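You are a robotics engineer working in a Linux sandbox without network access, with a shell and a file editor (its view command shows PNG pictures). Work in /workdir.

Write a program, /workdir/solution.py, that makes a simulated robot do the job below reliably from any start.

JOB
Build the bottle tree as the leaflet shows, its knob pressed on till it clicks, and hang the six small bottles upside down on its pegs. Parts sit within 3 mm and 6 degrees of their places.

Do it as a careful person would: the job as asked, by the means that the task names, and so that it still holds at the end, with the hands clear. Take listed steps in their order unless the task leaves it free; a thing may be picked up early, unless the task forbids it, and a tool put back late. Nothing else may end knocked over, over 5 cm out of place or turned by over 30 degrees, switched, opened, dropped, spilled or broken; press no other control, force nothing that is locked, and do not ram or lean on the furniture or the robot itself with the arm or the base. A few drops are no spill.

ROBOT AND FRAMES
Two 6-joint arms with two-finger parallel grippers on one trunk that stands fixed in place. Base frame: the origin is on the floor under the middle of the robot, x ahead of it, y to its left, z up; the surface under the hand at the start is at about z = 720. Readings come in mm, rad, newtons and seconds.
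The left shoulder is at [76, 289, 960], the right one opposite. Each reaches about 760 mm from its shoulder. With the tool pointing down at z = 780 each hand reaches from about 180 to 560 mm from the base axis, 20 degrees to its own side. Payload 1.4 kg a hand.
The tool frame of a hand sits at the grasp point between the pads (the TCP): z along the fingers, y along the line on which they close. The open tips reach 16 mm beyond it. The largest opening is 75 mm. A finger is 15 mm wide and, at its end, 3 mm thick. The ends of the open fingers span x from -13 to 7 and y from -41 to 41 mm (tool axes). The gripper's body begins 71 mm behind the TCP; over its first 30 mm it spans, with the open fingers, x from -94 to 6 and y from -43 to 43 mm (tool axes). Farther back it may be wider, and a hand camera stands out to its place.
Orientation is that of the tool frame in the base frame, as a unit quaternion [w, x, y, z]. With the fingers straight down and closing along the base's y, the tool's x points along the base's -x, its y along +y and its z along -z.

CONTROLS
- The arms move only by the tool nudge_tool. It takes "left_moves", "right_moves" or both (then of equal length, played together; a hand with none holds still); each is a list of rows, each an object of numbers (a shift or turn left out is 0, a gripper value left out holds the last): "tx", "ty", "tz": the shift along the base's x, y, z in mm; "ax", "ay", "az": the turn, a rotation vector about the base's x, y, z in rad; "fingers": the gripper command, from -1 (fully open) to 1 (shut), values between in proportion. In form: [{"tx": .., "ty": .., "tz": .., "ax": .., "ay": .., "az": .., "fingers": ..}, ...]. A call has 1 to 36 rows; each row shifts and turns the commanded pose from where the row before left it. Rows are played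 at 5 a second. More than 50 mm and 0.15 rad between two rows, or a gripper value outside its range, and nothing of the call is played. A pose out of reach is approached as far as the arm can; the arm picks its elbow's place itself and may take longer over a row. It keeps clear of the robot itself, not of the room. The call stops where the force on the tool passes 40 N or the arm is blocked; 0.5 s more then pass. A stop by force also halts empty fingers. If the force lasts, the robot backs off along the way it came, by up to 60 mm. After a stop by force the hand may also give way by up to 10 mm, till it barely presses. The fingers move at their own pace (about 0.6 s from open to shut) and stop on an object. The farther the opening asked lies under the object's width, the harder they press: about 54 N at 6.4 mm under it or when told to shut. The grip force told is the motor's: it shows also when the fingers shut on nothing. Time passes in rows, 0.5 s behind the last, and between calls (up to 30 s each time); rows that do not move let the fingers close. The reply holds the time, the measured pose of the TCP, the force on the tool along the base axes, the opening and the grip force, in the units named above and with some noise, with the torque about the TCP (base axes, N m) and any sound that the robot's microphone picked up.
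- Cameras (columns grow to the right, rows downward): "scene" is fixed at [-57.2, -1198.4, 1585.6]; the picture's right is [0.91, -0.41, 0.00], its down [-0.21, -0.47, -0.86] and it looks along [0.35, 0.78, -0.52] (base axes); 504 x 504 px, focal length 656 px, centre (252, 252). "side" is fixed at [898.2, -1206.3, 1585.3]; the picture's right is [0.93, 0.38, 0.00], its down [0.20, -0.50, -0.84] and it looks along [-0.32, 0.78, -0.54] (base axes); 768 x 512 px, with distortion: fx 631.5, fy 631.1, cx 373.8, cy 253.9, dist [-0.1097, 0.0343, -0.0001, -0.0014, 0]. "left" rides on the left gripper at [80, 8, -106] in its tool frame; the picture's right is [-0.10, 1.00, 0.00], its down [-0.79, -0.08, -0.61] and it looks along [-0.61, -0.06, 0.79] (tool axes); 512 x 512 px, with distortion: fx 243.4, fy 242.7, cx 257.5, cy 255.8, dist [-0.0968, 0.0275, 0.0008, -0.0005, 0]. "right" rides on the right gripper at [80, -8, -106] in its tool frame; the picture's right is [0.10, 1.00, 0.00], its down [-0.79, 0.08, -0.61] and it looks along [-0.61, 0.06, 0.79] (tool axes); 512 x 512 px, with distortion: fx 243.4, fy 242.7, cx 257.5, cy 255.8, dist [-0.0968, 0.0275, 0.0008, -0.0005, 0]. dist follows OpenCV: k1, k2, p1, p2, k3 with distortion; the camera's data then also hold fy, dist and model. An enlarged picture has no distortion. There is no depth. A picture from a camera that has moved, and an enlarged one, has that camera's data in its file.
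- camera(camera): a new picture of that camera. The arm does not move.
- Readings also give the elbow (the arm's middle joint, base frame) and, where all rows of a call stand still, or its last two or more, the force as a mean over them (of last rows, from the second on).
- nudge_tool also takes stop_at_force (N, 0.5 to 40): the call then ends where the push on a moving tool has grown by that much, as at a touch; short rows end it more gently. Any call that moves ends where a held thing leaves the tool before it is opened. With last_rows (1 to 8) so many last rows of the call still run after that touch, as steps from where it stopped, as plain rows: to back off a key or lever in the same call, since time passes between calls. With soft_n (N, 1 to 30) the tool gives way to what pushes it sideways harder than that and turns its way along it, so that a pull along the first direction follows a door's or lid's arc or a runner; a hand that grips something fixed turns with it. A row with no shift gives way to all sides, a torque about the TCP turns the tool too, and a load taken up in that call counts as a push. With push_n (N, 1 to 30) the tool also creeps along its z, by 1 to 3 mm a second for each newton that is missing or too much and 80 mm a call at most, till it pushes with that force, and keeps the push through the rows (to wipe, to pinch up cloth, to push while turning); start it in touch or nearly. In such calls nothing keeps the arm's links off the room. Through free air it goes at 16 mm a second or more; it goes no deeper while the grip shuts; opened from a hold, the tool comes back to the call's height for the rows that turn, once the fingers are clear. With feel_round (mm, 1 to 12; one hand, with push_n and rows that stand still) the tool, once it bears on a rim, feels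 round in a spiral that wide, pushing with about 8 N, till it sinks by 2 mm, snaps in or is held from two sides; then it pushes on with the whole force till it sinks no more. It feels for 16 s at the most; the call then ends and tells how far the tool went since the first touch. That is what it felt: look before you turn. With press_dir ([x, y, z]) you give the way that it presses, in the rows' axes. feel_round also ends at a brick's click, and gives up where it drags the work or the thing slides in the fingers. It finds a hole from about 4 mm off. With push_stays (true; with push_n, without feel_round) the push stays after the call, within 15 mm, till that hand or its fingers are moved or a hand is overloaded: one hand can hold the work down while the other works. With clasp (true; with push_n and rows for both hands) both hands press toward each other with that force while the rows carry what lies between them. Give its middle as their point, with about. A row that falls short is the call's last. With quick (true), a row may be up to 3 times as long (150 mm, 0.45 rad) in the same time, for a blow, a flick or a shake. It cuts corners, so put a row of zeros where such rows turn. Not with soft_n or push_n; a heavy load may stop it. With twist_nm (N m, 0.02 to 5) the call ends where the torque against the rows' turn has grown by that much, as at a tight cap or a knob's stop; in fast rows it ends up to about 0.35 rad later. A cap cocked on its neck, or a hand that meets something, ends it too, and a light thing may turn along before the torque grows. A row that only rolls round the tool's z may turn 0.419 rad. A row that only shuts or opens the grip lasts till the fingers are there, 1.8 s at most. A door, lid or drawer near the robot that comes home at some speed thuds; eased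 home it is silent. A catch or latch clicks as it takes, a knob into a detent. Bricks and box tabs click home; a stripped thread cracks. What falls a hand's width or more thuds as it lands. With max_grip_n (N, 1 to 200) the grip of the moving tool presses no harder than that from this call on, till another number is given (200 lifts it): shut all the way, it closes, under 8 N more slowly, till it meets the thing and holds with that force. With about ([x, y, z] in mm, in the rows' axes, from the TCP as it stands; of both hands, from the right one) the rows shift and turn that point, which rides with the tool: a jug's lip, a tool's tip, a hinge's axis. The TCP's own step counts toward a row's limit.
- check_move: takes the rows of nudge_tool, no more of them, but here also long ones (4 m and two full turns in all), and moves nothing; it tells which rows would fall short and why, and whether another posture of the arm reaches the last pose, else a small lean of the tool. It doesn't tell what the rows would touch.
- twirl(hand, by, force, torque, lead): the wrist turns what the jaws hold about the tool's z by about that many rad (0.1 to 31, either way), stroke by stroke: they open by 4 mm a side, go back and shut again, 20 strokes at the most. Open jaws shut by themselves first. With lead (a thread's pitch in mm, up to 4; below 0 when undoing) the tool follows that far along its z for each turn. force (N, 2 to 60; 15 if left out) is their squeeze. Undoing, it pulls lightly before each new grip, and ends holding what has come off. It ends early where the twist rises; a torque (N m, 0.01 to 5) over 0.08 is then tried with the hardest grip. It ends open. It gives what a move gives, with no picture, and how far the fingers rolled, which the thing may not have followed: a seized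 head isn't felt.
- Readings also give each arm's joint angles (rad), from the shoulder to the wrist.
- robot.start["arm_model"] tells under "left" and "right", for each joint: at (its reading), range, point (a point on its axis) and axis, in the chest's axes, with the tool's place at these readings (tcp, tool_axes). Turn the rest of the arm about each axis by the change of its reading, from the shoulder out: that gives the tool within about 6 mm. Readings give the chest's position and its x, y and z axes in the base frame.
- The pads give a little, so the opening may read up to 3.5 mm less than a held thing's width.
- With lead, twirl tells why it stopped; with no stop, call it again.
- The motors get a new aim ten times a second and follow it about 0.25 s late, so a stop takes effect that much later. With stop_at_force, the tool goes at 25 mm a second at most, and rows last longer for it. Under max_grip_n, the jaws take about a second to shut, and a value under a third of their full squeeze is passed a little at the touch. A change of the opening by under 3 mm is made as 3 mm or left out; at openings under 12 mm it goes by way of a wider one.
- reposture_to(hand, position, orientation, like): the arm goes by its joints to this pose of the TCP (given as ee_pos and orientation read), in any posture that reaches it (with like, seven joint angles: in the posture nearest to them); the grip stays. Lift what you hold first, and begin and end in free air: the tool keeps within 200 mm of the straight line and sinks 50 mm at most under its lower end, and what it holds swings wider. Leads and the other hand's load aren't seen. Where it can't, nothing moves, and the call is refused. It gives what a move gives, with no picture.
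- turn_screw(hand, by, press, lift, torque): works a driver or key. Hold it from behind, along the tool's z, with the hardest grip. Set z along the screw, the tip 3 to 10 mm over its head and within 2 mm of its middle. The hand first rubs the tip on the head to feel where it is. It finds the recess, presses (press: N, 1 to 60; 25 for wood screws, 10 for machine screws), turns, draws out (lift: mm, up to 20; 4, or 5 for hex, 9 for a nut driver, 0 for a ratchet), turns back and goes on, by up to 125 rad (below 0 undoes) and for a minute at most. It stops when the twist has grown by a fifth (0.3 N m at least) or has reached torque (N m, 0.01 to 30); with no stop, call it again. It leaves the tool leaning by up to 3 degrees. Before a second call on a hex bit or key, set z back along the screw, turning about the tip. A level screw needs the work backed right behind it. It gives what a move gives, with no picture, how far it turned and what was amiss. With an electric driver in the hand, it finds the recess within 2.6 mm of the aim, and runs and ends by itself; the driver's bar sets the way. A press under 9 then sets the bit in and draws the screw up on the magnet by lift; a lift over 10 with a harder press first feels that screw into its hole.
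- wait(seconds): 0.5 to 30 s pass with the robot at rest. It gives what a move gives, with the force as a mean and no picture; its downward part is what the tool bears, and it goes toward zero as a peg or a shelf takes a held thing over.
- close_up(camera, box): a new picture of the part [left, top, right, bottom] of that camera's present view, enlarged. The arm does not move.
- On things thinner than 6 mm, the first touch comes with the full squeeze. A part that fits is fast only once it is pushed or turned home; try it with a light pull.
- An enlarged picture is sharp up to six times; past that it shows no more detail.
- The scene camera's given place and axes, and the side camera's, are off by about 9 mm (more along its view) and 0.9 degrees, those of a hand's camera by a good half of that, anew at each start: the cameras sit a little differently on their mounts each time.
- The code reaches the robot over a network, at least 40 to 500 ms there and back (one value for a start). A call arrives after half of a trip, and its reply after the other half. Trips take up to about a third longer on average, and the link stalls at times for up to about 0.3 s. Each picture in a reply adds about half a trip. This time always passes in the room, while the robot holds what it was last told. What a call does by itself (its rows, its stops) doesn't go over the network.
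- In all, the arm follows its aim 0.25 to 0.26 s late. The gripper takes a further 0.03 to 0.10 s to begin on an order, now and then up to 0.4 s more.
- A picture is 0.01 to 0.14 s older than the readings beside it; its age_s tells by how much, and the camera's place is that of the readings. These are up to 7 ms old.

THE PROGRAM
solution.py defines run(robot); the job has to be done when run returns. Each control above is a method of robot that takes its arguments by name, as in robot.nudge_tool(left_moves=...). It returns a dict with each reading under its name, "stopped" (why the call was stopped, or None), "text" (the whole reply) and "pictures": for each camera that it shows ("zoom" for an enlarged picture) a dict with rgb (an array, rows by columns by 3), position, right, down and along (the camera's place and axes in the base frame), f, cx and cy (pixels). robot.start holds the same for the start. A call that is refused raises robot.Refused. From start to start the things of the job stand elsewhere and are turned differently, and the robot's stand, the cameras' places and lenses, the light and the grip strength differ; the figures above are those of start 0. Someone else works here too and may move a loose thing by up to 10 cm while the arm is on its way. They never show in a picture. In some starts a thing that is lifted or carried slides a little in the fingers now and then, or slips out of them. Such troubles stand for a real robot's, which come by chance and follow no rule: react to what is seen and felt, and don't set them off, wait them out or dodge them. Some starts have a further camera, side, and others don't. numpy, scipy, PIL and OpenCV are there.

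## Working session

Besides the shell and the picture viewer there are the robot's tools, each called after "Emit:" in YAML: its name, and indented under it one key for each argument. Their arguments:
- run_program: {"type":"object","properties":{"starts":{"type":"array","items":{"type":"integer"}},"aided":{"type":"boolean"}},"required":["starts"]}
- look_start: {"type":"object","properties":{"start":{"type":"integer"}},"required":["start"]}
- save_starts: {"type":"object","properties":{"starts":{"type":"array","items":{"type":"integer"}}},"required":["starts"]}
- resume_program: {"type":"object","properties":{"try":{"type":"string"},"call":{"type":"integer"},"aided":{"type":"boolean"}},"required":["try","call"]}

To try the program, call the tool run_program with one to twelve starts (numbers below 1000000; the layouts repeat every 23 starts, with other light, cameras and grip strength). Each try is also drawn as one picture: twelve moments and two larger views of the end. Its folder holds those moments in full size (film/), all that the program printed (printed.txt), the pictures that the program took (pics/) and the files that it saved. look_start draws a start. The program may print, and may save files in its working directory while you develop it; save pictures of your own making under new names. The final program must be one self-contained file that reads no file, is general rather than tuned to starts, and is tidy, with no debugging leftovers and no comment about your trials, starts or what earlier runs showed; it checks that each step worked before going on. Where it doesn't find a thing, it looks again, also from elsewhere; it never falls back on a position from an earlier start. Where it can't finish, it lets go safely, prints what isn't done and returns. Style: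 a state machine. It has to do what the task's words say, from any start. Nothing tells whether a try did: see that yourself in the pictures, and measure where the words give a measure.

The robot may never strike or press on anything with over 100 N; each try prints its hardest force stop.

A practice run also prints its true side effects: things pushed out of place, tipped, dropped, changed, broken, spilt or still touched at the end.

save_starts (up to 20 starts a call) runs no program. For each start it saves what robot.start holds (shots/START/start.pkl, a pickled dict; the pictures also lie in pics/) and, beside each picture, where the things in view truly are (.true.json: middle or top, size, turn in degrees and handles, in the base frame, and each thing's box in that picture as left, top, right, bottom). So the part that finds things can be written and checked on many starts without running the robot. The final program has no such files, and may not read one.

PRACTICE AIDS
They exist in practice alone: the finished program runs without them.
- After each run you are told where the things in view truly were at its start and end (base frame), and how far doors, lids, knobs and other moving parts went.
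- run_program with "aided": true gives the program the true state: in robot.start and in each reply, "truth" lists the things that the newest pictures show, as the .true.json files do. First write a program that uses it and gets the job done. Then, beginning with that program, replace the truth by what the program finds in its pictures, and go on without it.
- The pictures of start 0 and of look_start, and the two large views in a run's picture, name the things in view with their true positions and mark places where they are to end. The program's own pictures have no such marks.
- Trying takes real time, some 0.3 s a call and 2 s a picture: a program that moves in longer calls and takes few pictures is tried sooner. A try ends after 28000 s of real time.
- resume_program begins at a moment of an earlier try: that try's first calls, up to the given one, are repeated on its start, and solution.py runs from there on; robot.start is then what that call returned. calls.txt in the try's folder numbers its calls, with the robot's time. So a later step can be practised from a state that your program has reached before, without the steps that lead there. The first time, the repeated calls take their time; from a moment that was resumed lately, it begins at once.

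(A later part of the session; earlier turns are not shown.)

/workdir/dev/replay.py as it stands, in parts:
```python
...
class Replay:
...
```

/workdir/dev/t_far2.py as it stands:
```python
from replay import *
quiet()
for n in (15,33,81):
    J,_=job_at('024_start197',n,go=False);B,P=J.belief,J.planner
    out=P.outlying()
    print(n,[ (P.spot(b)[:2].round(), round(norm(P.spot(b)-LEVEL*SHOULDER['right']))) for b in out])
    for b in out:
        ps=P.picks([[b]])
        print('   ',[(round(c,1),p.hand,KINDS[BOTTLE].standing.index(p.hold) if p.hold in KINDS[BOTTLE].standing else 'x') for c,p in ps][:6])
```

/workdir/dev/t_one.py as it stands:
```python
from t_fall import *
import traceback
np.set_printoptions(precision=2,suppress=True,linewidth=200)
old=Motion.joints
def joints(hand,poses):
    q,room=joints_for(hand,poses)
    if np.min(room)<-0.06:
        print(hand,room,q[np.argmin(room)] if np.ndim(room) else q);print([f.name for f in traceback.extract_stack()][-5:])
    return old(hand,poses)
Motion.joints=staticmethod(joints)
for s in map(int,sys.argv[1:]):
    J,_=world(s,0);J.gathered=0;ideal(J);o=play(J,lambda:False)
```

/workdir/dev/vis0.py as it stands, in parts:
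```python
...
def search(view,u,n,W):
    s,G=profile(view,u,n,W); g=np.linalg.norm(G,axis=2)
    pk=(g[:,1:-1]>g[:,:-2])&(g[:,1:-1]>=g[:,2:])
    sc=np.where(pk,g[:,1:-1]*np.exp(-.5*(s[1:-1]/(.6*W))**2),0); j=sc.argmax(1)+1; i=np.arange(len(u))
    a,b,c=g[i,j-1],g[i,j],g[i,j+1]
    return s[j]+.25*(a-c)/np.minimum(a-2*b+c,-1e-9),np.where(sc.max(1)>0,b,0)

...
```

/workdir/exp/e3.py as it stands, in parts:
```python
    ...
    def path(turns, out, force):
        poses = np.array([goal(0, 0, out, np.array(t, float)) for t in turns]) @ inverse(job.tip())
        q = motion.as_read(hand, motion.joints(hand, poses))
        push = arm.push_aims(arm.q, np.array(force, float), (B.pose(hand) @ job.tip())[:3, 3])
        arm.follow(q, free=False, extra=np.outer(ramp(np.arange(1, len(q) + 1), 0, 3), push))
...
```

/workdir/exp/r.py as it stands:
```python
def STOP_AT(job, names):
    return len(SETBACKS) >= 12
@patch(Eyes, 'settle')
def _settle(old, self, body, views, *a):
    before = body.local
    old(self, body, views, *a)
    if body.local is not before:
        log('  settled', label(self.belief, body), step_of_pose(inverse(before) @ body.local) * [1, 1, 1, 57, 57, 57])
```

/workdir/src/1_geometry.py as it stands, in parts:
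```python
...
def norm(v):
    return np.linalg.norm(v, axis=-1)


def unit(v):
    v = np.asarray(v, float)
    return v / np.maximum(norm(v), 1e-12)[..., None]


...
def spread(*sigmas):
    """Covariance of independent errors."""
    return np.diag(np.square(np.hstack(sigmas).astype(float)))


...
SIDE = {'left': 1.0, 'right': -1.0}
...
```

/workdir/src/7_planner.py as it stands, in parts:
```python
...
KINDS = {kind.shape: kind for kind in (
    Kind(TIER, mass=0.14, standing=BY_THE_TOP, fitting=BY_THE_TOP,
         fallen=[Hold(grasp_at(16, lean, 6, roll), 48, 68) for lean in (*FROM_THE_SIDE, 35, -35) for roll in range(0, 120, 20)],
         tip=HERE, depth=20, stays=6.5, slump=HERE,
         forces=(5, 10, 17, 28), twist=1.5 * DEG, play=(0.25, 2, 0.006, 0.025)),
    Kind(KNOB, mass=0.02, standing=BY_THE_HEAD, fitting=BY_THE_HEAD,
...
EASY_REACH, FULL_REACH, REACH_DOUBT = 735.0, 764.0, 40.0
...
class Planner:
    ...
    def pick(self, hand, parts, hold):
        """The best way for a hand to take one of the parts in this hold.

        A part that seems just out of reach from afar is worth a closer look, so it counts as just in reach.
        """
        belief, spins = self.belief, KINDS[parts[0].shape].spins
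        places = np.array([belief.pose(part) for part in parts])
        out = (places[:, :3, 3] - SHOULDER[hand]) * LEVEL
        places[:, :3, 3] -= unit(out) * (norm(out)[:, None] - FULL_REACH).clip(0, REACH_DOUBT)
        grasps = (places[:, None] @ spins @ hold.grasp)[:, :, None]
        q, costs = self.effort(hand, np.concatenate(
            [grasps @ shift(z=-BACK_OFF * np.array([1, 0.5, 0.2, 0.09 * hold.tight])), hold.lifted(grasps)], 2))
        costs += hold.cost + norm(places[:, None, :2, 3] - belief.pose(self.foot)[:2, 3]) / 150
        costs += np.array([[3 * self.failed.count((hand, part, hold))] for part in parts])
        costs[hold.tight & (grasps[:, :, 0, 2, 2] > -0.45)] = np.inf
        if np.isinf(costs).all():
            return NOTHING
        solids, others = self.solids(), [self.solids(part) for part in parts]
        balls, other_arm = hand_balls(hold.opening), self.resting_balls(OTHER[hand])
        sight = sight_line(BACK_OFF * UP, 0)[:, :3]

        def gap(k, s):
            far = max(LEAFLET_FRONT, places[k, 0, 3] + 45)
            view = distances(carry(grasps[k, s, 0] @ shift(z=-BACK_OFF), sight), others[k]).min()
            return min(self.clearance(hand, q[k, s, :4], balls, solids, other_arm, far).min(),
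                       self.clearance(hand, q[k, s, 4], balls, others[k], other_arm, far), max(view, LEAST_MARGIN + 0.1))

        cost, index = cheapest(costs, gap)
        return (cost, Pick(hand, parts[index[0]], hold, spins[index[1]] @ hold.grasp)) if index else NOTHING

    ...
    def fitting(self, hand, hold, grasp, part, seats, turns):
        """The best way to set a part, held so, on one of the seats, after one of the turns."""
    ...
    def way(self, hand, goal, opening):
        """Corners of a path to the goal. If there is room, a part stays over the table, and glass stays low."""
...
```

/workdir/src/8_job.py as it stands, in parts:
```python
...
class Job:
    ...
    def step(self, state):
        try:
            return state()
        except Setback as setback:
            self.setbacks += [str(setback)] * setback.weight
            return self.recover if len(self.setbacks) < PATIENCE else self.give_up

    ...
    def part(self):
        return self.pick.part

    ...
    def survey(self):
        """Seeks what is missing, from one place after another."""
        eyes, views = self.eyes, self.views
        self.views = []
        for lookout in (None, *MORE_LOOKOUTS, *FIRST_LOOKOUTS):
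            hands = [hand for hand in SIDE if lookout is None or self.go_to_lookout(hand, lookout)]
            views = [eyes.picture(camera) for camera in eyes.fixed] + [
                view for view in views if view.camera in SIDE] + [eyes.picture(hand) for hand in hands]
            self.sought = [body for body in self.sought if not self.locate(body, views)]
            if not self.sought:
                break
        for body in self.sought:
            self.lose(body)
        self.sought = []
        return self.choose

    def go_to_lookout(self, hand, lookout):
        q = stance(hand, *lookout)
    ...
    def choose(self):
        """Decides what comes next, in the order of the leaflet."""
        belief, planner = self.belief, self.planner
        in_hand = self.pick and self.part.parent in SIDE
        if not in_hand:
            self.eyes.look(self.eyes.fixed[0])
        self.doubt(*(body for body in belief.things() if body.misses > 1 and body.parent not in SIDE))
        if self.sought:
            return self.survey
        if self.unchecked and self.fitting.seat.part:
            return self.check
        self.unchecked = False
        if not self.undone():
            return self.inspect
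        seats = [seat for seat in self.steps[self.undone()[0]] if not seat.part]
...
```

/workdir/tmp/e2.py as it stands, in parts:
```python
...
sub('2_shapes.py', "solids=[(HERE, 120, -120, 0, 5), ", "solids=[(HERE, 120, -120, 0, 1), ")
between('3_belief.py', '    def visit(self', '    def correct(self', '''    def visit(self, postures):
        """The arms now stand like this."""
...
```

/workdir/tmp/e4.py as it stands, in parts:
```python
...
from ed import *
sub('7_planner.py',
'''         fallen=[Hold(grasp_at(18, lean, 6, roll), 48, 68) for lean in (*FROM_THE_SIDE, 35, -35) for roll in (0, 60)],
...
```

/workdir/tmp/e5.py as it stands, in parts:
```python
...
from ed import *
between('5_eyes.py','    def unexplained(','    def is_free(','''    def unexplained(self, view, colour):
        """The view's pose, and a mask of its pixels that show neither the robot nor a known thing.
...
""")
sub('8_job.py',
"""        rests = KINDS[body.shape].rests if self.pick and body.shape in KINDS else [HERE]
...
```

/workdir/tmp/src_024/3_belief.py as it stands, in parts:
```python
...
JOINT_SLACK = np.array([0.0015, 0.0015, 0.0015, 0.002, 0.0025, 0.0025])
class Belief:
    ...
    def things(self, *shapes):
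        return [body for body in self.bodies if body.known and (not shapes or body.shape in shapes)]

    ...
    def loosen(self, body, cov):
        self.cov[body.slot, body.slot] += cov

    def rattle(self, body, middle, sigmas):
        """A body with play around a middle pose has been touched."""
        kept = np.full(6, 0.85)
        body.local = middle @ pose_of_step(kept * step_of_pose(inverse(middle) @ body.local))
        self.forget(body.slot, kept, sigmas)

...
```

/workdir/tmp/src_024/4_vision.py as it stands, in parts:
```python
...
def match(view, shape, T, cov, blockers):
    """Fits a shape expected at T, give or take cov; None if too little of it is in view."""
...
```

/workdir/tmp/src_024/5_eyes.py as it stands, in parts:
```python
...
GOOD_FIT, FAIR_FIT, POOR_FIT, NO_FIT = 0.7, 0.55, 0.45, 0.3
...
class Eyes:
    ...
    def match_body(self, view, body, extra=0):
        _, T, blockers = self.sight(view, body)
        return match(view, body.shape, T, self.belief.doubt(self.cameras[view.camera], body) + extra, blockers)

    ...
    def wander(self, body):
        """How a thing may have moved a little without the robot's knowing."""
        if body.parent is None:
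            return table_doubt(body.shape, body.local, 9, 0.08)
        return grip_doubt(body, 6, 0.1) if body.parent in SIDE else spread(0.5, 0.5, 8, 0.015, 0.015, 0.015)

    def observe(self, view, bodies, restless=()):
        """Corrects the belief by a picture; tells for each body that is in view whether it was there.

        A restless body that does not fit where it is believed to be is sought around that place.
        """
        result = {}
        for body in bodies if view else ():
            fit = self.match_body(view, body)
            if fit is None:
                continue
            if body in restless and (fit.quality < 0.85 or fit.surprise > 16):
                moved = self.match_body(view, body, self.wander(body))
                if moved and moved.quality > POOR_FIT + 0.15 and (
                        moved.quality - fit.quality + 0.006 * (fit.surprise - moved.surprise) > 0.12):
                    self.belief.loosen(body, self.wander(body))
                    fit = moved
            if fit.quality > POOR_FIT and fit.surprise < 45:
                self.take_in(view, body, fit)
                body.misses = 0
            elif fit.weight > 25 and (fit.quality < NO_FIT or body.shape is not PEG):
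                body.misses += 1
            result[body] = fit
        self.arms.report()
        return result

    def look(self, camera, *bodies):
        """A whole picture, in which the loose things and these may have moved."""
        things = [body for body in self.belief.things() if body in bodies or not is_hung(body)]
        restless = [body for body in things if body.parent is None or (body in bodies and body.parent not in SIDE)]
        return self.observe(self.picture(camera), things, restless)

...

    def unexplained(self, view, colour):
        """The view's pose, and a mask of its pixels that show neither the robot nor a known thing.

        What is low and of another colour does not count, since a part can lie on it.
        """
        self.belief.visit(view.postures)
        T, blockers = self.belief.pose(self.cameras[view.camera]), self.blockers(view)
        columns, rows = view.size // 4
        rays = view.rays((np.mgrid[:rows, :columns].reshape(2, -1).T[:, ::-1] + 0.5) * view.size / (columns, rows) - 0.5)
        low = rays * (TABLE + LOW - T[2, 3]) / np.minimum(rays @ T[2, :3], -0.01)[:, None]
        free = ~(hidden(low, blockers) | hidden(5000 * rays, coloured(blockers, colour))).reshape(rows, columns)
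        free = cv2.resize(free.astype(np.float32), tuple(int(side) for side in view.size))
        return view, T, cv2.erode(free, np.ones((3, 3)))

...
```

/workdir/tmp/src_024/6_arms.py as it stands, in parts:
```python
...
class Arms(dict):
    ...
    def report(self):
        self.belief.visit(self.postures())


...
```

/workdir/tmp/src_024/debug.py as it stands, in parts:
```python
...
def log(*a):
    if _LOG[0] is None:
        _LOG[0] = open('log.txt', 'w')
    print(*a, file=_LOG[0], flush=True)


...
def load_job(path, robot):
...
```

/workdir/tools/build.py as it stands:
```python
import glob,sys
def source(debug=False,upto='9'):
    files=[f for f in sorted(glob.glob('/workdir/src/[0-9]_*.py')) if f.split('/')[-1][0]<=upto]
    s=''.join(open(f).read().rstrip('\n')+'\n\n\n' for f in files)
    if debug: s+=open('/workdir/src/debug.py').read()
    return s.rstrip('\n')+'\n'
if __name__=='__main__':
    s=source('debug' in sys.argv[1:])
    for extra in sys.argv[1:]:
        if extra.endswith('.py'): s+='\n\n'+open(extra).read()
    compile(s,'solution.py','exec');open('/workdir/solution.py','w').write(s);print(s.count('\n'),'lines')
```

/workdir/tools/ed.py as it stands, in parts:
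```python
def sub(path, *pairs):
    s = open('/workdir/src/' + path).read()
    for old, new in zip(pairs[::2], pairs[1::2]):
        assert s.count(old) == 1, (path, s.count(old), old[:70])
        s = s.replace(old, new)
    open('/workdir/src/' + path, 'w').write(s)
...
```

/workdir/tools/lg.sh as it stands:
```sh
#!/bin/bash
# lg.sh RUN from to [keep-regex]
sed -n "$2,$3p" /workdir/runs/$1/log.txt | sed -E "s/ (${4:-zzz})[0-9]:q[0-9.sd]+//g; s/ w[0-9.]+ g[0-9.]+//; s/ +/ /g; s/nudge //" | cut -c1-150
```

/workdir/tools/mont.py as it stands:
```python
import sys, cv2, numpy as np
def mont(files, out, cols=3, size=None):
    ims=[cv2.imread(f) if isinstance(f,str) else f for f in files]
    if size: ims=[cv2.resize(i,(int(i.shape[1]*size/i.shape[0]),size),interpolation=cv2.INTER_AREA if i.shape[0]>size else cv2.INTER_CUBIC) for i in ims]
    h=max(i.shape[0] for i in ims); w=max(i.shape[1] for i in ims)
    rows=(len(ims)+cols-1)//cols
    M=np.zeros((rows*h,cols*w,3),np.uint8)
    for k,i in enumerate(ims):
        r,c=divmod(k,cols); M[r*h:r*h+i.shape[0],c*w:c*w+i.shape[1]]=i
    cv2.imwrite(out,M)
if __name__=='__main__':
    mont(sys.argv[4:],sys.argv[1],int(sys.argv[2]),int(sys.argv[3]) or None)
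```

```bash
cd /workdir && export OMP_NUM_THREADS=1 OPENBLAS_NUM_THREADS=1 && python - <<'E'
import sys; sys.path.insert(0,'tools')
from ed import *
sub('7_planner.py', """        A part that seems just out of reach from afar is worth a closer look, so it counts as just in reach.
""", """        A part that seems just out of the nearer hand's reach is worth a closer look, so it counts as just in reach.
""",
"""        places[:, :3, 3] -= unit(out) * (norm(out)[:, None] - FULL_REACH).clip(0, REACH_DOUBT)
""", """        beyond = (norm(out) - FULL_REACH).clip(0, REACH_DOUBT) * (SIDE[hand] * places[:, 1, 3] > 0)
        places[:, :3, 3] -= unit(out) * beyond[:, None]
""")
E
cd dev; python t_one.py 8 12; python t_far2.py; cd ..; tools/lg.sh 024_start197 1 2000 | grep -n "#31[0-9] \|#32[0-9] " | head -5; grep -n "^== " runs/024_start197/log.txt | sed -n 55,100p
```

```text
15 [(array([ 833., -213.]), 778), (array([ 721., -206.]), 668)]
    []
    [(np.float64(2.6), 'right', 2), (np.float64(3.3), 'right', 3), (np.float64(4.8), 'right', 4), (np.float64(7.7), 'right', 5)]
33 [(array([ 836., -212.]), 781)]
    [(np.float64(6.3), 'right', 4), (np.float64(8.5), 'right', 5)]
81 [(array([ 838., -212.]), 783)]
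    [(np.float64(6.2), 'right', 4), (np.float64(8.4), 'right', 5)]
486: #310 t387 r2 p[420.1 128. 806. ] F[-0.1 -0.5 -0.7]
488: #311 t388 r1 p[419.9 127.6 805.7] F[-1. -0.8 0.5]
489: #312 t390 r7 p[420.1 127.8 858.5] F[-0.5 0. -3.6]
492: #313 t395 r21 p[ 568.3 -248.1 882. ] F[-0.8 0.3 1.2]
493: #314 look right f243 foot0:q0.94s15d9 tier0:q0.85s18d9 bott1:q0.89 peg3:q0.82d3
321:== check @207 t266 cpu35 
323:== choose @208 t266 cpu35 
325:== fetch @209 t266 cpu36 right peg1
334:== choose @216 t281 cpu36 
335:== approach @216 t281 cpu36 right peg1
340:== recover @218 t283 cpu36 
343:== choose @219 t284 cpu36 
345:== survey @220 t284 cpu37 
355:== choose @224 t284 cpu38 
357:== fetch @225 t284 cpu39 right peg1
365:== choose @231 t295 cpu39 
366:== approach @231 t295 cpu39 right peg1
375:== enter @238 t300 cpu40 
385:== feed @243 t306 cpu41 
391:== press @246 t311 cpu41 
399:== release @249 t315 cpu41 
403:== check @252 t320 cpu41 
408:== choose @255 t320 cpu41 
410:== fetch @256 t320 cpu42 right peg0
418:== choose @262 t330 cpu42 
419:== approach @262 t330 cpu42 right peg0
428:== enter @269 t337 cpu43 
439:== feed @275 t344 cpu43 
445:== press @278 t349 cpu43 
453:== release @281 t353 cpu44 
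457:== check @284 t358 cpu44 
462:== choose @287 t358 cpu44 
464:== turn @288 t358 cpu45 
477:== choose @299 t376 cpu45 
479:== fetch @300 t376 cpu46 right peg3
490:== choose @312 t390 cpu46 
491:== approach @312 t390 cpu46 right peg3
501:== enter @319 t398 cpu48 
520:== feed @331 t410 cpu49 
523:== press @332 t413 cpu49 
582:== recover @367 t453 cpu55 
584:== choose @368 t457 cpu55 
585:== approach @368 t457 cpu55 right peg3
595:== enter @375 t461 cpu56 
638:== feed @403 t487 cpu57 
639:== press @403 t487 cpu57 
658:== release @412 t504 cpu58 
662:== check @415 t509 cpu58 
667:== choose @418 t509 cpu59 
669:== fetch @419 t509 cpu59 left peg2
678:== choose @426 t522 cpu60 
```

```bash
cd /workdir && export OMP_NUM_THREADS=1 OPENBLAS_NUM_THREADS=1 && python tools/build.py debug exp/r.py && cp -r src tmp/src_025 && tools/lg.sh 024_start197 464 535 'bott|hold|knob'; tools/lg.sh 024_start197 582 612 'bott|hold|knob'
```

```text
2826 lines
== turn @288 t358 cpu45 
 #289 t364 r19 p[ 450.9 -189.5 968. ] F[-5.8 0.2 -2. ]
 #290 look right f243 foot0:q0.94 tier0:q0.97 peg0:q1.00 peg1:q1.00 peg2:q0.83 peg3:q0.79 peg4:q0.67 peg5:q0.59
 #291 t367 r7 p[ 484.4 -168.9 910.2] F[-6.6 -3.6 -0.9]
 #292 look right f459 foot0:q0.92 tier0:q0.95s8
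 trim [ 0.4 -0.4 -0.3 -0.2 -0.2 -0.1] -> [ 0.4 -0.4 -0.3 -0.2 -0.2 -0.1]
 #293 t369 r1 p[ 486.1 -168.4 911.2] F[-5. -1.9 0.5]
 #294 t371 r9 p[ 484.4 -166.4 910.8] F[-6.8 -3.9 0.5]
 #295 t372 r2 p[ 484.2 -166.5 910.7] F[0.3 0. 1.1]
 #296 t373 r2 p[ 484.4 -167.5 910.7] F[ 0.2 1.2 -0.3]
 #297 t374 r1 p[ 484.2 -166.7 911. ] F[-0.5 -0.8 0. ]
 #298 t376 r7 p[ 445.8 -170.6 971.1] F[ 0.8 -0.8 -2.8]
 #299 look right f243 foot0:q0.91 tier0:q0.96s11 peg0:q1.00d2 peg1:q1.00
== choose @299 t376 cpu45 
 #300 look scene f444 foot0:q0.81 tier0:q0.89 peg0:q0.60 peg1:q0.93 peg2:q0.87 peg3:q0.77 peg4:q1.00 peg5:q0.73
== fetch @300 t376 cpu46 right peg3
 #301 t381 r13 p[382.6 90.3 852.6] F[-0.4 0.2 2.5]
 #302 look right f243 peg2:q0.74 peg3:q0.66 peg4:q0.89 peg5:q0.90
 confirm peg3 True
 #307 t384 r7 p[418.8 131.4 806.2] F[-6.2 -6.4 1.1]
 #308 look right f451 peg3:q0.98s10
 #309 t386 r2 p[419.9 132.1 807.7] F[ 1.6 1.6 -0.6]
 #310 t387 r2 p[420.1 128. 806. ] F[-0.1 -0.5 -0.7]
 trim [-0.8 4. 0.6 -0.1 -0.2 -0.5] -> [-0.1 0.4 -0.2 1.5 -0.1 -0.8]
 #311 t388 r1 p[419.9 127.6 805.7] F[-1. -0.8 0.5]
 #312 t390 r7 p[420.1 127.8 858.5] F[-0.5 0. -3.6]
== choose @312 t390 cpu46 
== approach @312 t390 cpu46 right peg3
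 #313 t395 r21 p[ 568.3 -248.1 882. ] F[-0.8 0.3 1.2]
 #314 look right f243 foot0:q0.94s15d9 tier0:q0.85s18d9 peg3:q0.82d3
 miss [ 4.1 -6.4 55.8 0.9 0.2 -0.8] sd [0.7 0.5 0.4]
 #315 t398 r6 p[ 554.7 -238.5 870.9] F[10.9 -2.5 0.2]
 settled peg3 [ 4.9 -2.8 -3.6 -0.1 0.2 -0.6]
 #319 look left f1336 foot0:q0.05 tier0:q0.09 peg0:q0.00 peg1:q0.18 peg3:q0.73s41
 #319 look scene f2662 foot0:q0.10s15 tier0:q0.14 peg0:q0.10 peg1:q0.08s17 peg3:q0.17
 #319 look side f3366 foot0:q0.04 tier0:q0.17s10 peg0:q0.00
 #319 look right f618 foot0:q0.90s40d2 tier0:q0.95s24d2 peg3:q0.75s19d4
== enter @319 t398 cpu48 
 #320 t401 r2 p[ 548.3 -239.2 873.1] F[ 1.1 -0.4 -3.1]
 #321 t402 r2 p[ 546.1 -239.7 874.3] F[ 1. -0.4 0.1]
 trim [ 8.7 -6.5 -0.9 -4. -7.2 -1.2] -> [-0.7 0.7 -2.7 -3.2 -5.5 -0.9]
 #322 look right f671 foot0:q0.92s14 tier0:q0.95s9 peg3:q0.88s24d4
 miss [-3.9 2.5 29.1 -2.8 -5. -1.1] sd [0.7 0.4 0.8]
 #323 t403 r2 p[ 546. -238.8 874.5] F[-8.1 0.7 -1.1]
 #324 t404 r2 p[ 551.2 -240. 876.7] F[-7.5 1.3 0.5]
 #325 t405 r2 p[ 552.2 -240.5 876.6] F[-0.7 -0.4 -0.3]
 #326 t406 r2 p[ 552.3 -240.9 876.7] F[ 1. -0.1 -1.4]
 #327 t407 r2 p[ 552. -241. 876.6] F[ 2.4 0. -1.4]
 #328 t408 r2 p[ 552. -241.3 876.7] F[ 3.7 -1.5 -0.1]
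 trim [-3.9 2.5 -5.9 -2.8 -5. -1.1] -> [ 0.8 -0.8 -0.2 -3.7 -5.7 -0.6]
 #329 look right f656 foot0:q0.96 tier0:q0.91 peg3:q0.92s9
 miss [-0.6 0.1 35.2 -3.5 -5.3 -0.6] sd [0.6 0.4 0.7]
 #330 t410 r5 p[ 547.1 -234.7 865.2] F[10.5 -2.1 0.3]
 miss [-0.5 -1.4 22.5 -3.3 -5.4 -0.9] sd [0.8 0.6 0.9]
 #331 look right f636 foot0:q0.92d2 tier0:q0.97d2 peg3:q0.86
 miss [-2.8 1. 22.2 -2.9 -4.8 -0.9] sd [0.9 0.5 0.8]
== feed @331 t410 cpu49 
 #332 t413 r6 p[ 558.6 -228.9 862.8] F[-12.1 0.4 -0.7]
 miss [ 3.2 -1.9 22.3 -0.9 -0.9 0.7] sd [1.2 0.9 1.1]
== press @332 t413 cpu49 
 press F5.0 rows 20 twist 27
 #333 t418 r23 p[ 561.5 -232.8 857.8] F[-7.9 0.6 4.7]
 #334 t419 r2 p[ 562.7 -233.3 858.7] F[-4.4 -0.4 -0.8]
 miss [ 4.8 -7. 21.7 -0.3 -1.2 0.4] sd [1.2 0.9 1.2]
 #335 look right f613 foot0:q0.96s19d7 tier0:q0.96d7 peg3:q0.89d2
 miss [ 7. -12.7 23.6 0. -0.9 0.1] sd [0.8 0.4 0.7]
 settled peg3 [ 4.4 -2.1 9.2 2.5 6. -0. ]
 #339 look left f1337 foot0:q0.79s10d10 tier0:q0.89d10 peg0:q0.88d10 peg1:q0.92d10 peg3:q0.85d2
 #339 look scene f2662 foot0:q0.81s13d2 tier0:q0.96d2 peg0:q0.92d2 peg1:q1.00d2 peg3:q0.71d3
 #339 look side f3328 foot0:q0.65s9 tier0:q0.72 peg0:q0.88
 #339 look right f600 foot0:q0.04 tier0:q0.01 peg3:q0.72s12
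 miss [ 3.9 -8. 30.2 2.6 6.1 0.3] sd [0.5 0.5 0.5]
== recover @367 t453 cpu55 
 #368 t457 r5 p[ 562.6 -246.9 885.6] F[-12.4 2.9 -1.5]
== choose @368 t457 cpu55 
== approach @368 t457 cpu55 right peg3
 #369 t458 r4 p[ 571.9 -242. 887.5] F[-9.7 1.3 -0.8]
 #370 look right f243 foot0:q0.96s10d8 tier0:q0.86d7 peg3:q0.82d3
 miss [ 8. -4.6 61. -0.4 -0.9 -0.2] sd [0.6 0.3 0.3]
 #371 t461 r7 p[ 554.4 -237.2 869.7] F[10.3 -2.1 -0.6]
 settled peg3 [ 4. -2. -3.6 0.2 0.1 -0.3]
 #375 look left f1337 foot0:q0.20s23 tier0:q0.10 peg0:q0.00 peg1:q0.23 peg3:q0.76s50
 #375 look scene f2662 foot0:q0.13 tier0:q0.14 peg0:q0.11 peg1:q0.06 peg3:q0.88s9d5
 #375 look side f3369 foot0:q0.05 tier0:q0.20 peg0:q0.00
 #375 look right f611 foot0:q0.88s34d2 tier0:q0.97s25d2 peg3:q0.76
== enter @375 t461 cpu56 
 #376 t464 r2 p[ 552.9 -236.6 867.9] F[ 7.1 -0.2 -0.2]
 #377 t465 r2 p[ 553.1 -235.1 869.8] F[-0.5 0.2 -1. ]
 #378 t466 r2 p[ 553.4 -235.7 868.7] F[ 5.1 -1.4 1.4]
 #379 t467 r2 p[ 550.2 -235.8 868.7] F[-3.6 0.8 -1.6]
 #380 t468 r2 p[ 551.4 -236.5 868.9] F[ 2.6 -0.5 -1.1]
 trim [ 2.1 -3.2 3.5 -0.1 0.2 -0.2] -> [-0.4 0.3 -0.1 0.2 0.9 2. ]
 #381 look right f627 foot0:q0.90s11 tier0:q0.95s12 peg3:q0.75
 miss [-1.1 1.3 33.9 0.2 1.1 2.2] sd [0.5 0.3 0.5]
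 #382 t470 r2 p[ 551.4 -234.4 869.4] F[ 2.8 -0.2 -1.3]
 #383 t471 r2 p[ 552.8 -235.8 869.2] F[-0.4 0.6 -1.4]
 trim [-1.1 1.3 -1.1 0.2 1.1 2.2] -> [ 0.1 0.5 -0.1 -0.3 1. 3.3]
 #384 look right f623 foot0:q0.95 tier0:q0.97 peg3:q0.80
 miss [-0.6 0.5 34.7 -0.4 1.2 3.3] sd [0.5 0.3 0.5]
 #385 t473 r5 p[ 551.3 -232.8 862.5] F[ 7. -2.7 0.7]
 miss [ 1.5 -2.7 29.3 -1.2 0. 3.4] sd [0.7 0.6 0.8]
 #386 look right f601 foot0:q0.97d2 tier0:q0.90d2 peg3:q0.82
 miss [-1.3 -1.9 28.7 -1. 0.6 3.4] sd [0.8 0.4 0.5]
```

```bash
cd /workdir && python - <<'E'
import re,glob,collections
for f in sorted(glob.glob('runs/02[1-4]_*/log.txt')):
    by=collections.defaultdict(list);st=None;sts={};big=[];sett=[]
    for l in open(f):
        if l.startswith('=='): st=l.split()[1]
        if 'settled' in l: sett.append(l.split()[1])
        m=re.match(r'\s*#(\d+) look (\w+) f(\d+)',l)
        if m:
            q=re.search(r'foot0:q([\d.]+)(?:s(\d+))?(?:d(\d+))?',l)
            if q:
                by[int(m[1])].append((m[2],float(q[1])));sts[int(m[1])]=st
                if q[3] and int(q[3])>=5 and m[3]=='243' or (q[3] and int(q[3])>=5 and int(m[3])<260): big.append((int(m[1]),st[:4],int(q[3])))
    n=sum(len(v)>1 for v in by.values())
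    bad=[(k,sts[k][:4],''.join(c[0]+c[1] for c,q in v if q<0.3)) for k,v in by.items() if len(v)>1 and min(q for _,q in v)<0.3]
    print(f[5:17],n,'bad',len(bad),bad[:6],'big',big[:6],'settled',len(sett))
E
```

```text
021_start138 15 bad 0 [] big [] settled 0
021_start142 10 bad 0 [] big [] settled 2
021_start143 14 bad 0 [] big [(928, 'turn', 5)] settled 3
021_start145 11 bad 0 [] big [(619, 'fetc', 5)] settled 2
021_start146 14 bad 0 [] big [(475, 'hand', 13)] settled 6
021_start148 8 bad 0 [] big [] settled 0
021_start150 11 bad 0 [] big [] settled 1
021_start152 6 bad 0 [] big [] settled 0
022_start153 0 bad 0 [] big [] settled 0
022_start154 1 bad 0 [] big [] settled 0
022_start155 0 bad 0 [] big [] settled 0
022_start156 14 bad 0 [] big [] settled 0
022_start157 0 bad 0 [] big [] settled 0
022_start158 0 bad 0 [] big [] settled 0
022_start159 0 bad 0 [] big [] settled 0
022_start160 0 bad 0 [] big [] settled 0
022_start162 1 bad 0 [] big [] settled 0
022_start164 0 bad 0 [] big [] settled 0
022_start170 16 bad 0 [] big [] settled 0
022_start174 0 bad 0 [] big [] settled 0
023_start176 14 bad 0 [] big [] settled 1
023_start177 16 bad 0 [] big [] settled 1
023_start178 13 bad 0 [] big [(89, 'fetc', 10), (381, 'hand', 5)] settled 0
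023_start180 16 bad 0 [] big [] settled 1
023_start181 18 bad 0 [] big [(559, 'hand', 9)] settled 1
023_start182 12 bad 0 [] big [] settled 4
023_start183 15 bad 0 [] big [] settled 4
023_start185 13 bad 0 [] big [] settled 1
024_start184 13 bad 0 [] big [] settled 3
024_start186 16 bad 1 [(756, 'appr', 'sc')] big [] settled 1
024_start187 12 bad 0 [] big [(84, 'fetc', 25), (91, 'appr', 23)] settled 0
024_start189 12 bad 0 [] big [(442, 'fetc', 7), (449, 'hand', 5)] settled 2
024_start192 13 bad 0 [] big [(814, 'surv', 8), (815, 'surv', 6)] settled 0
024_start194 17 bad 0 [] big [(776, 'turn', 5)] settled 2
024_start197 19 bad 3 [(319, 'appr', 'lescsi'), (339, 'pres', 'ri'), (375, 'appr', 'lescsi')] big [(91, 'appr', 5), (314, 'appr', 9), (370, 'appr', 8), (821, 'chec', 5), (833, 'make', 5)] settled 5
024_start198 11 bad 11 [(30, 'appr', 'si'), (45, 'ente', 'si'), (108, 'appr', 'si'), (142, 'appr', 'si'), (173, 'appr', 'si'), (210, 'appr', 'si')] big [] settled 1
```

```bash
cd /workdir && tools/lg.sh 024_start198 1 50 | cut -c1-220; grep "look side" runs/024_start198/log.txt | cut -c1-200 | sed -n 1,30p; ls runs/024_start198/ov | head -30
```

```text
== begin @0 t0 cpu0 
 #1 t2 repos l0 p[ 279.3 186.6 1062.1] F[ 3.3 -0.7 3.3]
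 #2 t3 repos r0 p[ 274.7 -190.2 1053. ] F[ 0.3 -0.2 -3. ]
 #4 t6 l9 p[ 328.2 251. 1027.5] F[2.6 0.3 3.4]
 #6 t9 r9 p[ 329.1 -251.5 1027.5] F[ 3.3 -0.7 3.1]
 #8 t12 l9 p[ 351.2 349. 1048.1] F[-5. -1.5 -4.7]
 #10 t15 r9 p[ 350.9 -347.6 1050.3] F[-4.6 1.7 -4.3]
== survey @10 t15 cpu0 
 find foot0 True [415.6 2.5 720. ] yaw 30 up 1.00
 find hold0 True [433.1 263. 719.9] yaw 91 up 1.00
 find tier0 True [566.2 236.1 720. ] yaw 86 up 1.00
 find bott0 True [ 638.6 -106.1 719.9] yaw 0 up 1.00
 find bott1 True [603.6 137.3 720. ] yaw 0 up 1.00
 find bott2 True [ 419.1 -249.6 720. ] yaw -0 up 1.00
 find bott3 True [ 490.2 -331.1 720. ] yaw -0 up 1.00
 find bott4 True [ 614. -324.2 720. ] yaw 0 up 1.00
 find bott5 True [ 341.1 -379. 720. ] yaw -0 up 1.00
 find knob0 True [392.2 470.7 720. ] yaw -0 up 1.00
== choose @14 t15 cpu15 
 #15 look scene f483 foot0:q0.79 hold0:q0.95 tier0:q0.88 bott0:q0.88 bott1:q0.98 bott2:q1.00 bott3:q0.90 bott4:q0.88 bott5:q0.95 knob0:q0.52 peg0:q0.8
== fetch @15 t15 cpu15 left tier0
 #16 t35 r9 p[ 299.4 -330.7 1016.7] F[ 4.4 -0.1 3.1]
 #17 t38 l10 p[539.8 254.5 871.8] F[-9. 0.5 -1.1]
 #18 look left f243 foot0:q0.72s10d2 hold0:q1.00s15 tier0:q0.91s16 bott0:q1.00 bott1:q0.99 bott3:q0.87 bott4:q0.87 peg0:q0.91 peg2:q1.00
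 #19 t41 l7 p[557.4 240. 803. ] F[-8.9 2.5 0.4]
 #20 look left f474 tier0:q0.91s9
 #21 t42 l2 p[562.1 237.6 805.1] F[-5.5 0.2 1.4]
 trim [ 4. 0.4 0.4 0.1 0.1 -0.3] -> [-0. 1.1 0.3 0. -0.9 -0. ]
 #22 t44 l1 p[562.3 236.9 805.2] F[-5.5 0.4 2. ]
 #23 t46 l7 p[563.9 237.1 858.4] F[-1.1 0.5 -4.3]
== choose @23 t46 cpu16 
== approach @23 t46 cpu16 left tier0
 #24 t50 l13 p[413.4 2.7 960.8] F[ 7.7 -6.3 1.7]
 #25 look left f243 foot0:q0.84s24 tier0:q0.94d5 bott0:q1.00d2 bott1:q0.81s12d2 bott2:q0.93 bott3:q0.93 bott5:q0.89
 miss [-0.4 -0.2 43.8 0.4 -1.1 -0.8] sd [0.6 0.6 0.5]
 #26 t52 l5 p[412.3 6.4 946. ] F[ 7.1 -6.4 1.3]
 #30 look right f1323 foot0:q0.87 tier0:q0.86
 #30 look scene f2901 foot0:q0.86s42 tier0:q0.87
 #30 look side f3754 foot0:q0.00 tier0:q0.00
 #30 look left f857 foot0:q0.74s10 tier0:q0.93s13
== enter @30 t52 cpu18 
 #31 t56 l2 p[411.6 6.6 942.2] F[0.3 0.3 0.5]
 #32 t57 l2 p[412. 6.6 947.3] F[ 2. -2.4 -2.5]
 trim [-1. 1.4 0. 0.5 -0.1 0. ] -> [ 0.8 1.2 2.3 0.1 -0.2 1. ]
 #33 look left f850 foot0:q0.76s11 tier0:q0.91
 miss [ 1.4 0.8 29.8 0.1 -0.3 1.1] sd [0.3 0.3 0.3]
 #34 t59 l2 p[410.6 5. 948. ] F[ 5.5 -3.7 -0.6]
 #35 t60 l2 p[411.4 5.8 947.4] F[ 0.6 -1.1 -0.6]
 #36 t62 l2 p[412.3 7. 947.3] F[ 0.9 -1.5 -1.7]
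 #37 t63 l2 p[413.2 7.1 946. ] F[-3.5 2.2 -0.5]
  #30 look side f3754 foot0:q0.00 tier0:q0.00
  #45 look side f3796 foot0:q0.00 tier0:q0.00
  #79 look side f3750 foot0:q0.00 tier0:q0.00 knob0:q0.00
  #108 look side f3750 foot0:q0.00 tier0:q0.00 knob0:q0.00
  #142 look side f3800 foot0:q0.00 tier0:q0.00 knob0:q0.00 peg1:q0.00
  #173 look side f3796 foot0:q0.00
  #210 look side f3796 foot0:q0.00 tier0:q0.00 knob0:q0.00 peg1:q0.00 peg3:q0.00 peg2:q0.00
  #254 look side f3800 foot0:q0.00 tier0:q0.00 knob0:q0.00 peg1:q0.00 peg3:q0.00 peg5:q0.00
  #324 look side f3796 foot0:q0.00 tier0:q0.00 knob0:q0.00 peg0:q0.00 peg2:q0.00 peg3:q0.00 peg5:q0.00
  #374 look side f3796 foot0:q0.00 tier0:q0.00 knob0:q0.00 peg1:q0.00 peg2:q0.00 peg3:q0.00 peg5:q0.00 bott0:q0.00
  #417 look side f3796 foot0:q0.00 peg1:q0.00 peg3:q0.00 peg5:q0.00 bott1:q0.00
  #474 look side f3796 foot0:q0.00 tier0:q0.00 knob0:q0.00 peg2:q0.00 peg4:q0.00 peg5:q0.00 bott2:q0.00
  #518 look side f3792 tier0:q0.00 knob0:q0.00 peg2:q0.00 peg4:q0.00 peg5:q0.00 bott4:q0.00
  #566 look side f3754 foot0:q0.00 tier0:q0.00 peg2:q0.00 peg5:q0.00 bott3:q0.00
  #628 look side f3796 tier0:q0.00 knob0:q0.00 peg5:q0.00 bott5:q0.00
015.jpg
018.jpg
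020.jpg
025.jpg
030.jpg
033.jpg
038.jpg
040.jpg
045.jpg
047.jpg
052.jpg
054.jpg
059.jpg
063.jpg
064.jpg
065.jpg
066.jpg
068.jpg
070.jpg
074.jpg
079.jpg
082.jpg
084.jpg
091.jpg
092.jpg
095.jpg
097.jpg
103.jpg
108.jpg
112.jpg
```

```bash
cd /workdir && ls runs/024_start198/pics | head -24; python tools/mont.py tmp/m.jpg 2 520 runs/024_start198/pics/000_side.png runs/024_start198/pics/000_scene.png; cat runs/024_start198/pics/000_side.json
```

```text
000_left.json
000_left.png
000_right.json
000_right.png
000_scene.json
000_scene.png
000_side.json
000_side.png
003_left.json
003_left.png
006_right.json
006_right.png
008_left.json
008_left.png
011_right.json
011_right.png
013_scene.json
013_scene.png
014_side.json
014_side.png
015_left.json
015_left.png
016_right.json
016_right.png
{"position": [-819.3, -1416.0, 2058.0], "right": [0.7514, -0.6598, 0.0], "down": [-0.3511, -0.3998, -0.8467], "along": [0.5587, 0.6362, -0.532], "f": 631.5, "cx": 373.8, "cy": 253.9, "fy": 631.1, "dist": [-0.1097, 0.0343, -0.0001, -0.0014, 0], "model": "radial", "age_s": 0.102}
```

View /workdir/tmp/m.jpg

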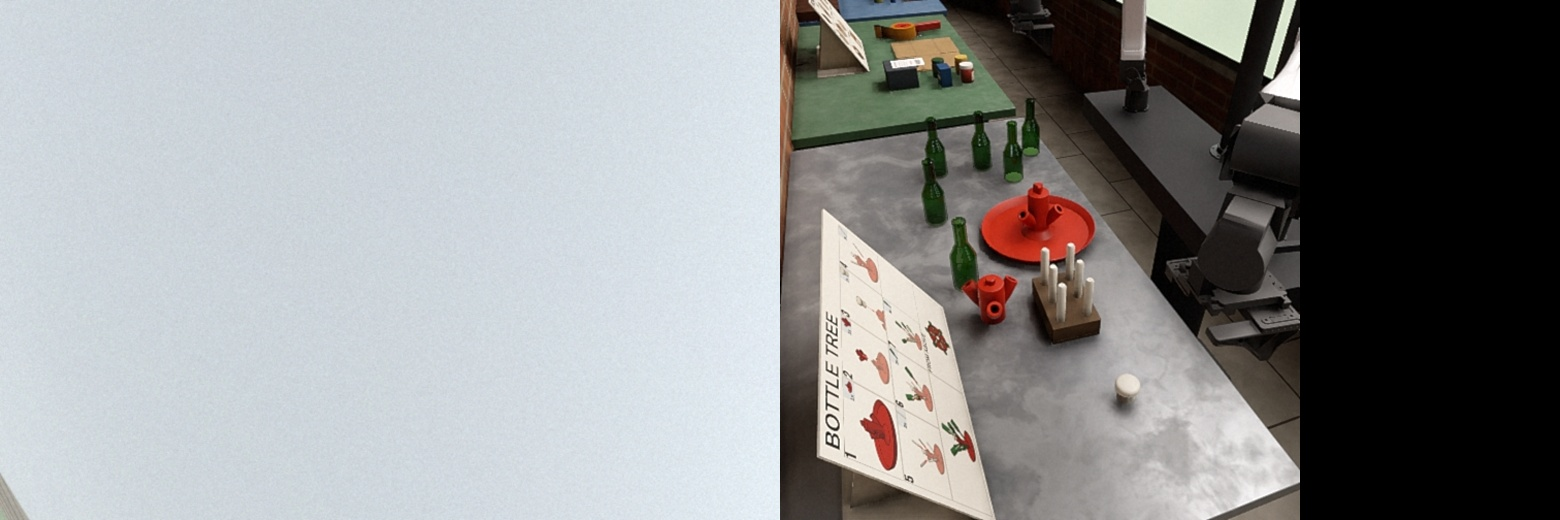

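```bash
cd /workdir && python - <<'E'
import glob,cv2,numpy as np
fs=sorted(glob.glob('shots/*/pics/*side.png')+glob.glob('runs/0[012]*/pics/000_side.png'))
seen={}
for f in fs:
    s=f.split('/')[1].split('start')[-1];seen[s]=f
print(len(seen))
ims=[]
for s,f in seen.items():
    im=cv2.resize(cv2.imread(f),(192,128),interpolation=cv2.INTER_AREA);cv2.putText(im,s,(2,14),0,0.5,(0,255,255),1);ims.append(im)
while len(ims)%8: ims.append(ims[0]*0)
cv2.imwrite('tmp/m.jpg',np.vstack([np.hstack(ims[i:i+8]) for i in range(0,len(ims),8)]))
E
```

```text
88
```

View /workdir/tmp/m.jpg

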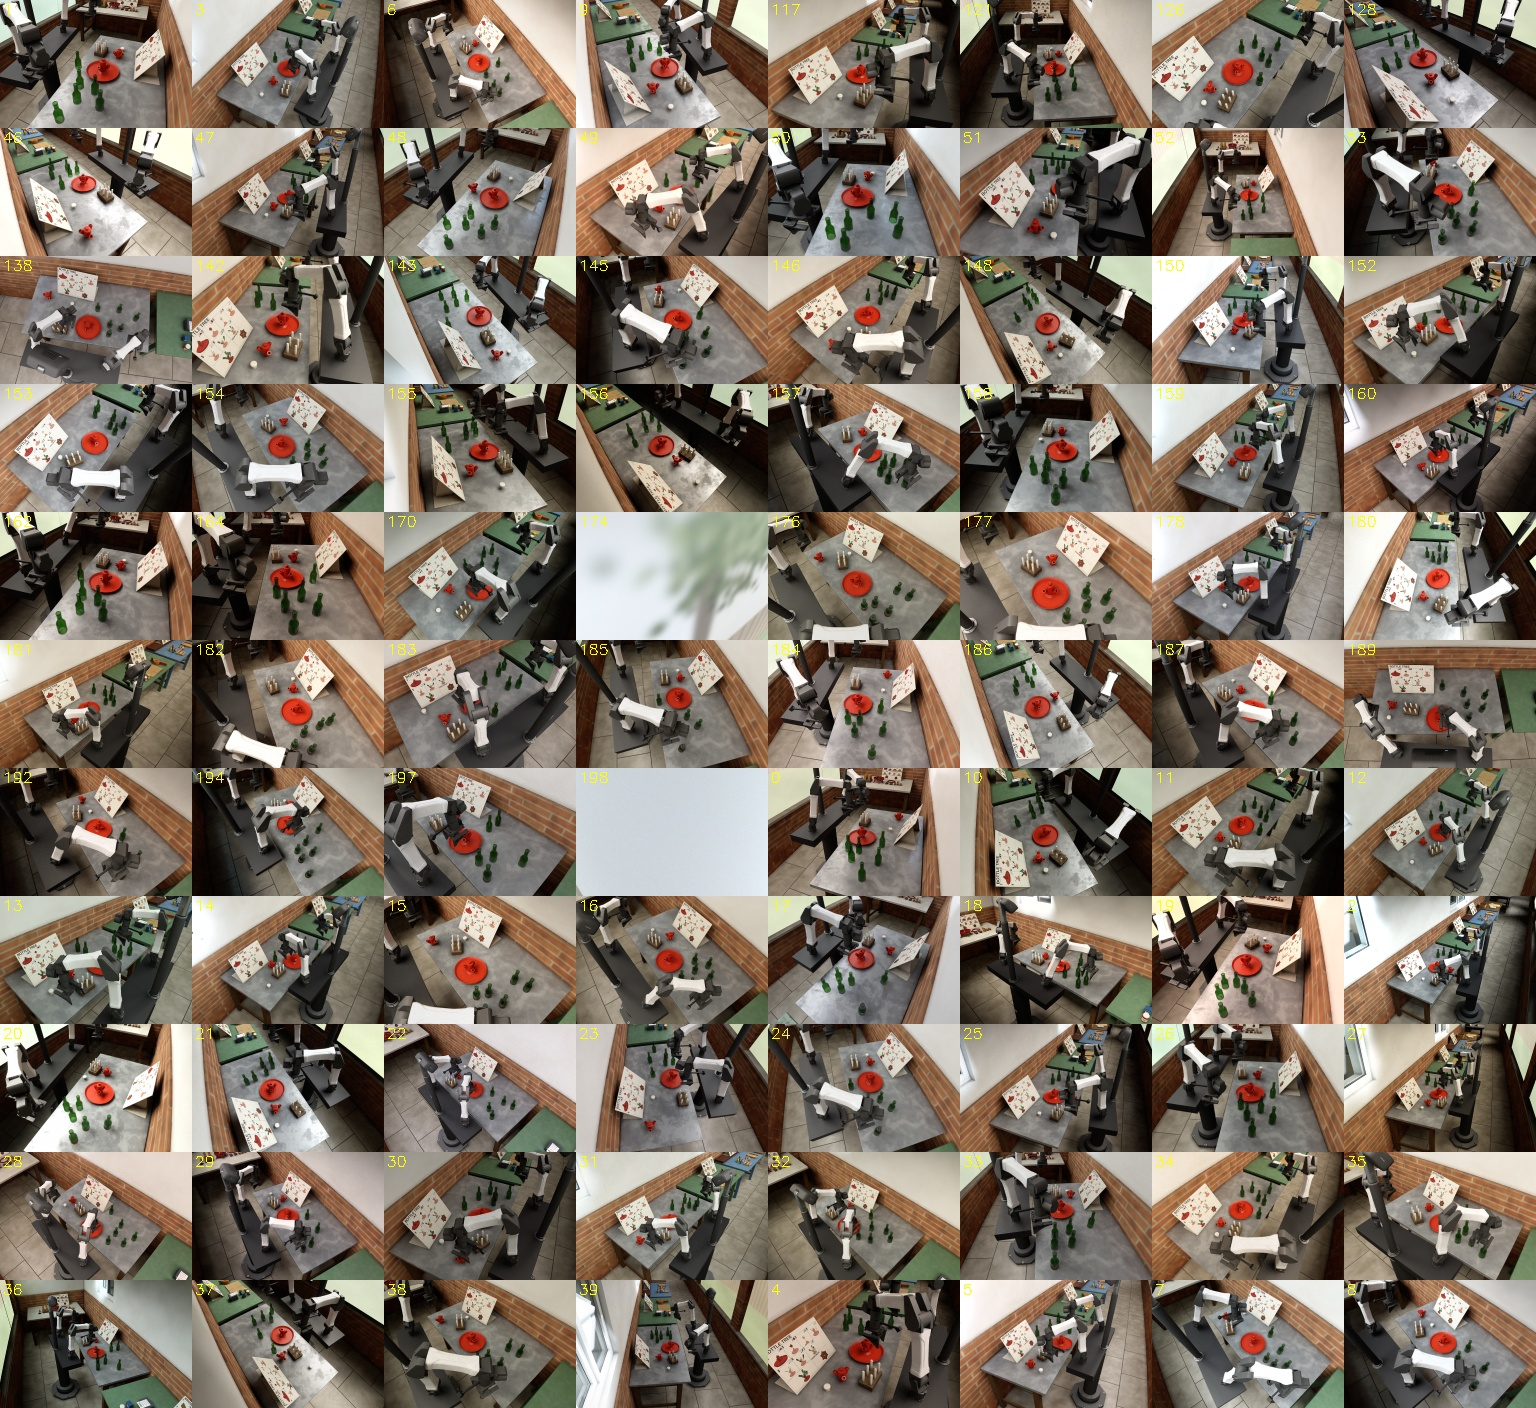

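```bash
cd /workdir && export OMP_NUM_THREADS=1 OPENBLAS_NUM_THREADS=1 && python - <<'E'
import glob,cv2,numpy as np
fs=sorted(glob.glob('shots/*/pics/*scene.png')+glob.glob('runs/0[012]*/pics/000_scene.png'))
o=[]
for f in fs:
    im=cv2.imread(f).astype(int);o.append((int(((im[...,2]>2*im[...,1]+20)).sum()),f.split('/')[1]))
print(sorted(o)[:6])
import sys; sys.path.insert(0,'tools')
from ed import *
sub('3_belief.py', """    def rattle(self""", '''    def slacken(self, hand):
        """An arm may be well off where it is believed to be, as happens in a posture that is new to it."""
        slot = slice(self.slots[hand].stop - 6, self.slots[hand].stop)
        self.cov[slot, slot] += spread(3 * JOINT_SLACK)

    def rattle(self''')
sub('5_eyes.py', """                    self.belief.loosen(body, self.wander(body))
                    fit = moved
""", """                    self.belief.loosen(body, self.wander(body))
                    if view.camera in SIDE:
                        self.belief.slacken(view.camera)
                    fit = moved
""", """        A restless body that does not fit where it is believed to be is sought around that place.
""", """        A restless body that does not fit where it is believed to be is sought around that place.
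        Whether it has moved or the camera is off is left for other cameras to tell.
""", """    def unexplained(self""", '''    def drop_blind(self, views):
        """A fixed camera that shows none of the known things has something in its way."""
        for view in [view for view in views if view.camera in self.fixed]:
            qualities = [fit.quality for body in self.belief.things() if (fit := self.match_body(view, body))]
            if len(qualities) > 3 and max(qualities) < NO_FIT:
                self.fixed.remove(view.camera)
                del self.cameras[view.camera]
        self.arms.report()

    def unexplained(self''')
sub('8_job.py', """        self.sought = []
        return self.choose
""", """        self.sought = []
        eyes.drop_blind(views)
        return self.choose
""", """        if not in_hand:
            self.eyes.look(self.eyes.fixed[0])
""", """        if self.eyes.fixed and not in_hand:
            self.eyes.look(self.eyes.fixed[0])
""")
E
cd dev; cat > t_rep.py <<'E'
from replay import *
run,a,b=sys.argv[1],int(sys.argv[2]),int(sys.argv[3])
r=Replay(run,a,b);J=load_job(f'/workdir/runs/{run}/snap/{a:03d}.pkl',r)
if J.pick:
    k=KINDS[J.part.shape];near=lambda H:min(k.standing+k.fitting,key=lambda h:np.abs(h.grasp-H.grasp).sum());J.pick.hold=near(J.pick.hold)
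    if J.fitting: J.fitting.hold=near(J.fitting.hold)
st=getattr(J,J.debug_state)
try:
    while st: st=J.step(st)
except Done: pass
print(J.eyes.fixed)
E
python t_rep.py 024_start197 312 322 | cut -c1-200; python t_rep.py 024_start198 10 15 | cut -c1-200 | tail -4;  python t_rep.py 022_start174 10 15 | cut -c1-200 | tail -14
```

```text
[(2442, '023_start183'), (2575, '23'), (2586, '024_start187'), (2784, '023_start182'), (2956, '020_start46'), (3116, '022_start156')]
  #314 look right f243 foot0:q0.94s15d9 tier0:q0.84s11d9 bott1:q0.88 peg3:q0.81d5
  miss [ 4.5 -6.8 55.6  1.   0.2 -1.1] sd [0.7 0.4 0.4]
  #319 look left f1336 foot0:q0.69s68d5 tier0:q0.86s49d5 peg0:q0.05d6 peg1:q0.85s28d6
  #319 look scene f2662 foot0:q0.10 tier0:q0.21s21 knob0:q0.26 peg0:q0.15 peg1:q0.95s95 peg3:q0.91
  #319 look side f3366 foot0:q0.06d3 tier0:q0.20d3 peg0:q0.86s44d4
  #319 look right f618 foot0:q0.93s15 tier0:q0.94 peg3:q0.74
diverged at 322 nudge_tool close_up
['scene', 'side']
  find bott5 True [ 341.1 -379.   720. ] yaw -0 up 1.00
  find knob0 True [392.2 470.7 720. ] yaw -0 up 1.00
  #15 look scene f483 foot0:q0.79 hold0:q0.95 tier0:q0.88 bott0:q0.88 bott1:q0.98 bott2:q1.00 bott3:q0.90 bott4:q0.88 bott5:q0.95 knob0:q0.52 peg0:q0.80 peg1:q0.92 peg2:q0.81 peg3:q0.81 peg4:q0.96 peg
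['scene']Traceback (most recent call last):
  File "/workdir/dev/t_rep.py", line 3, in <module>
    r=Replay(run,a,b);J=load_job(f'/workdir/runs/{run}/snap/{a:03d}.pkl',r)
  File "/workdir/dev/replay.py", line 20, in __init__
    def __init__(s,run,n=0,until=10**6): s.R=replies(run);s.n=n;s.start=s.R[0];s.until=until;s.truth=None
                                             ~~~~~~~^^^^^
  File "/workdir/dev/replay.py", line 10, in replies
    R=pickle.load(open(f'/workdir/runs/{run}/replies.pkl','rb'))
                  ~~~~^^^^^^^^^^^^^^^^^^^^^^^^^^^^^^^^^^^^^^^^^
FileNotFoundError: [Errno 2] No such file or directory: '/workdir/runs/022_start174/replies.pkl'
```

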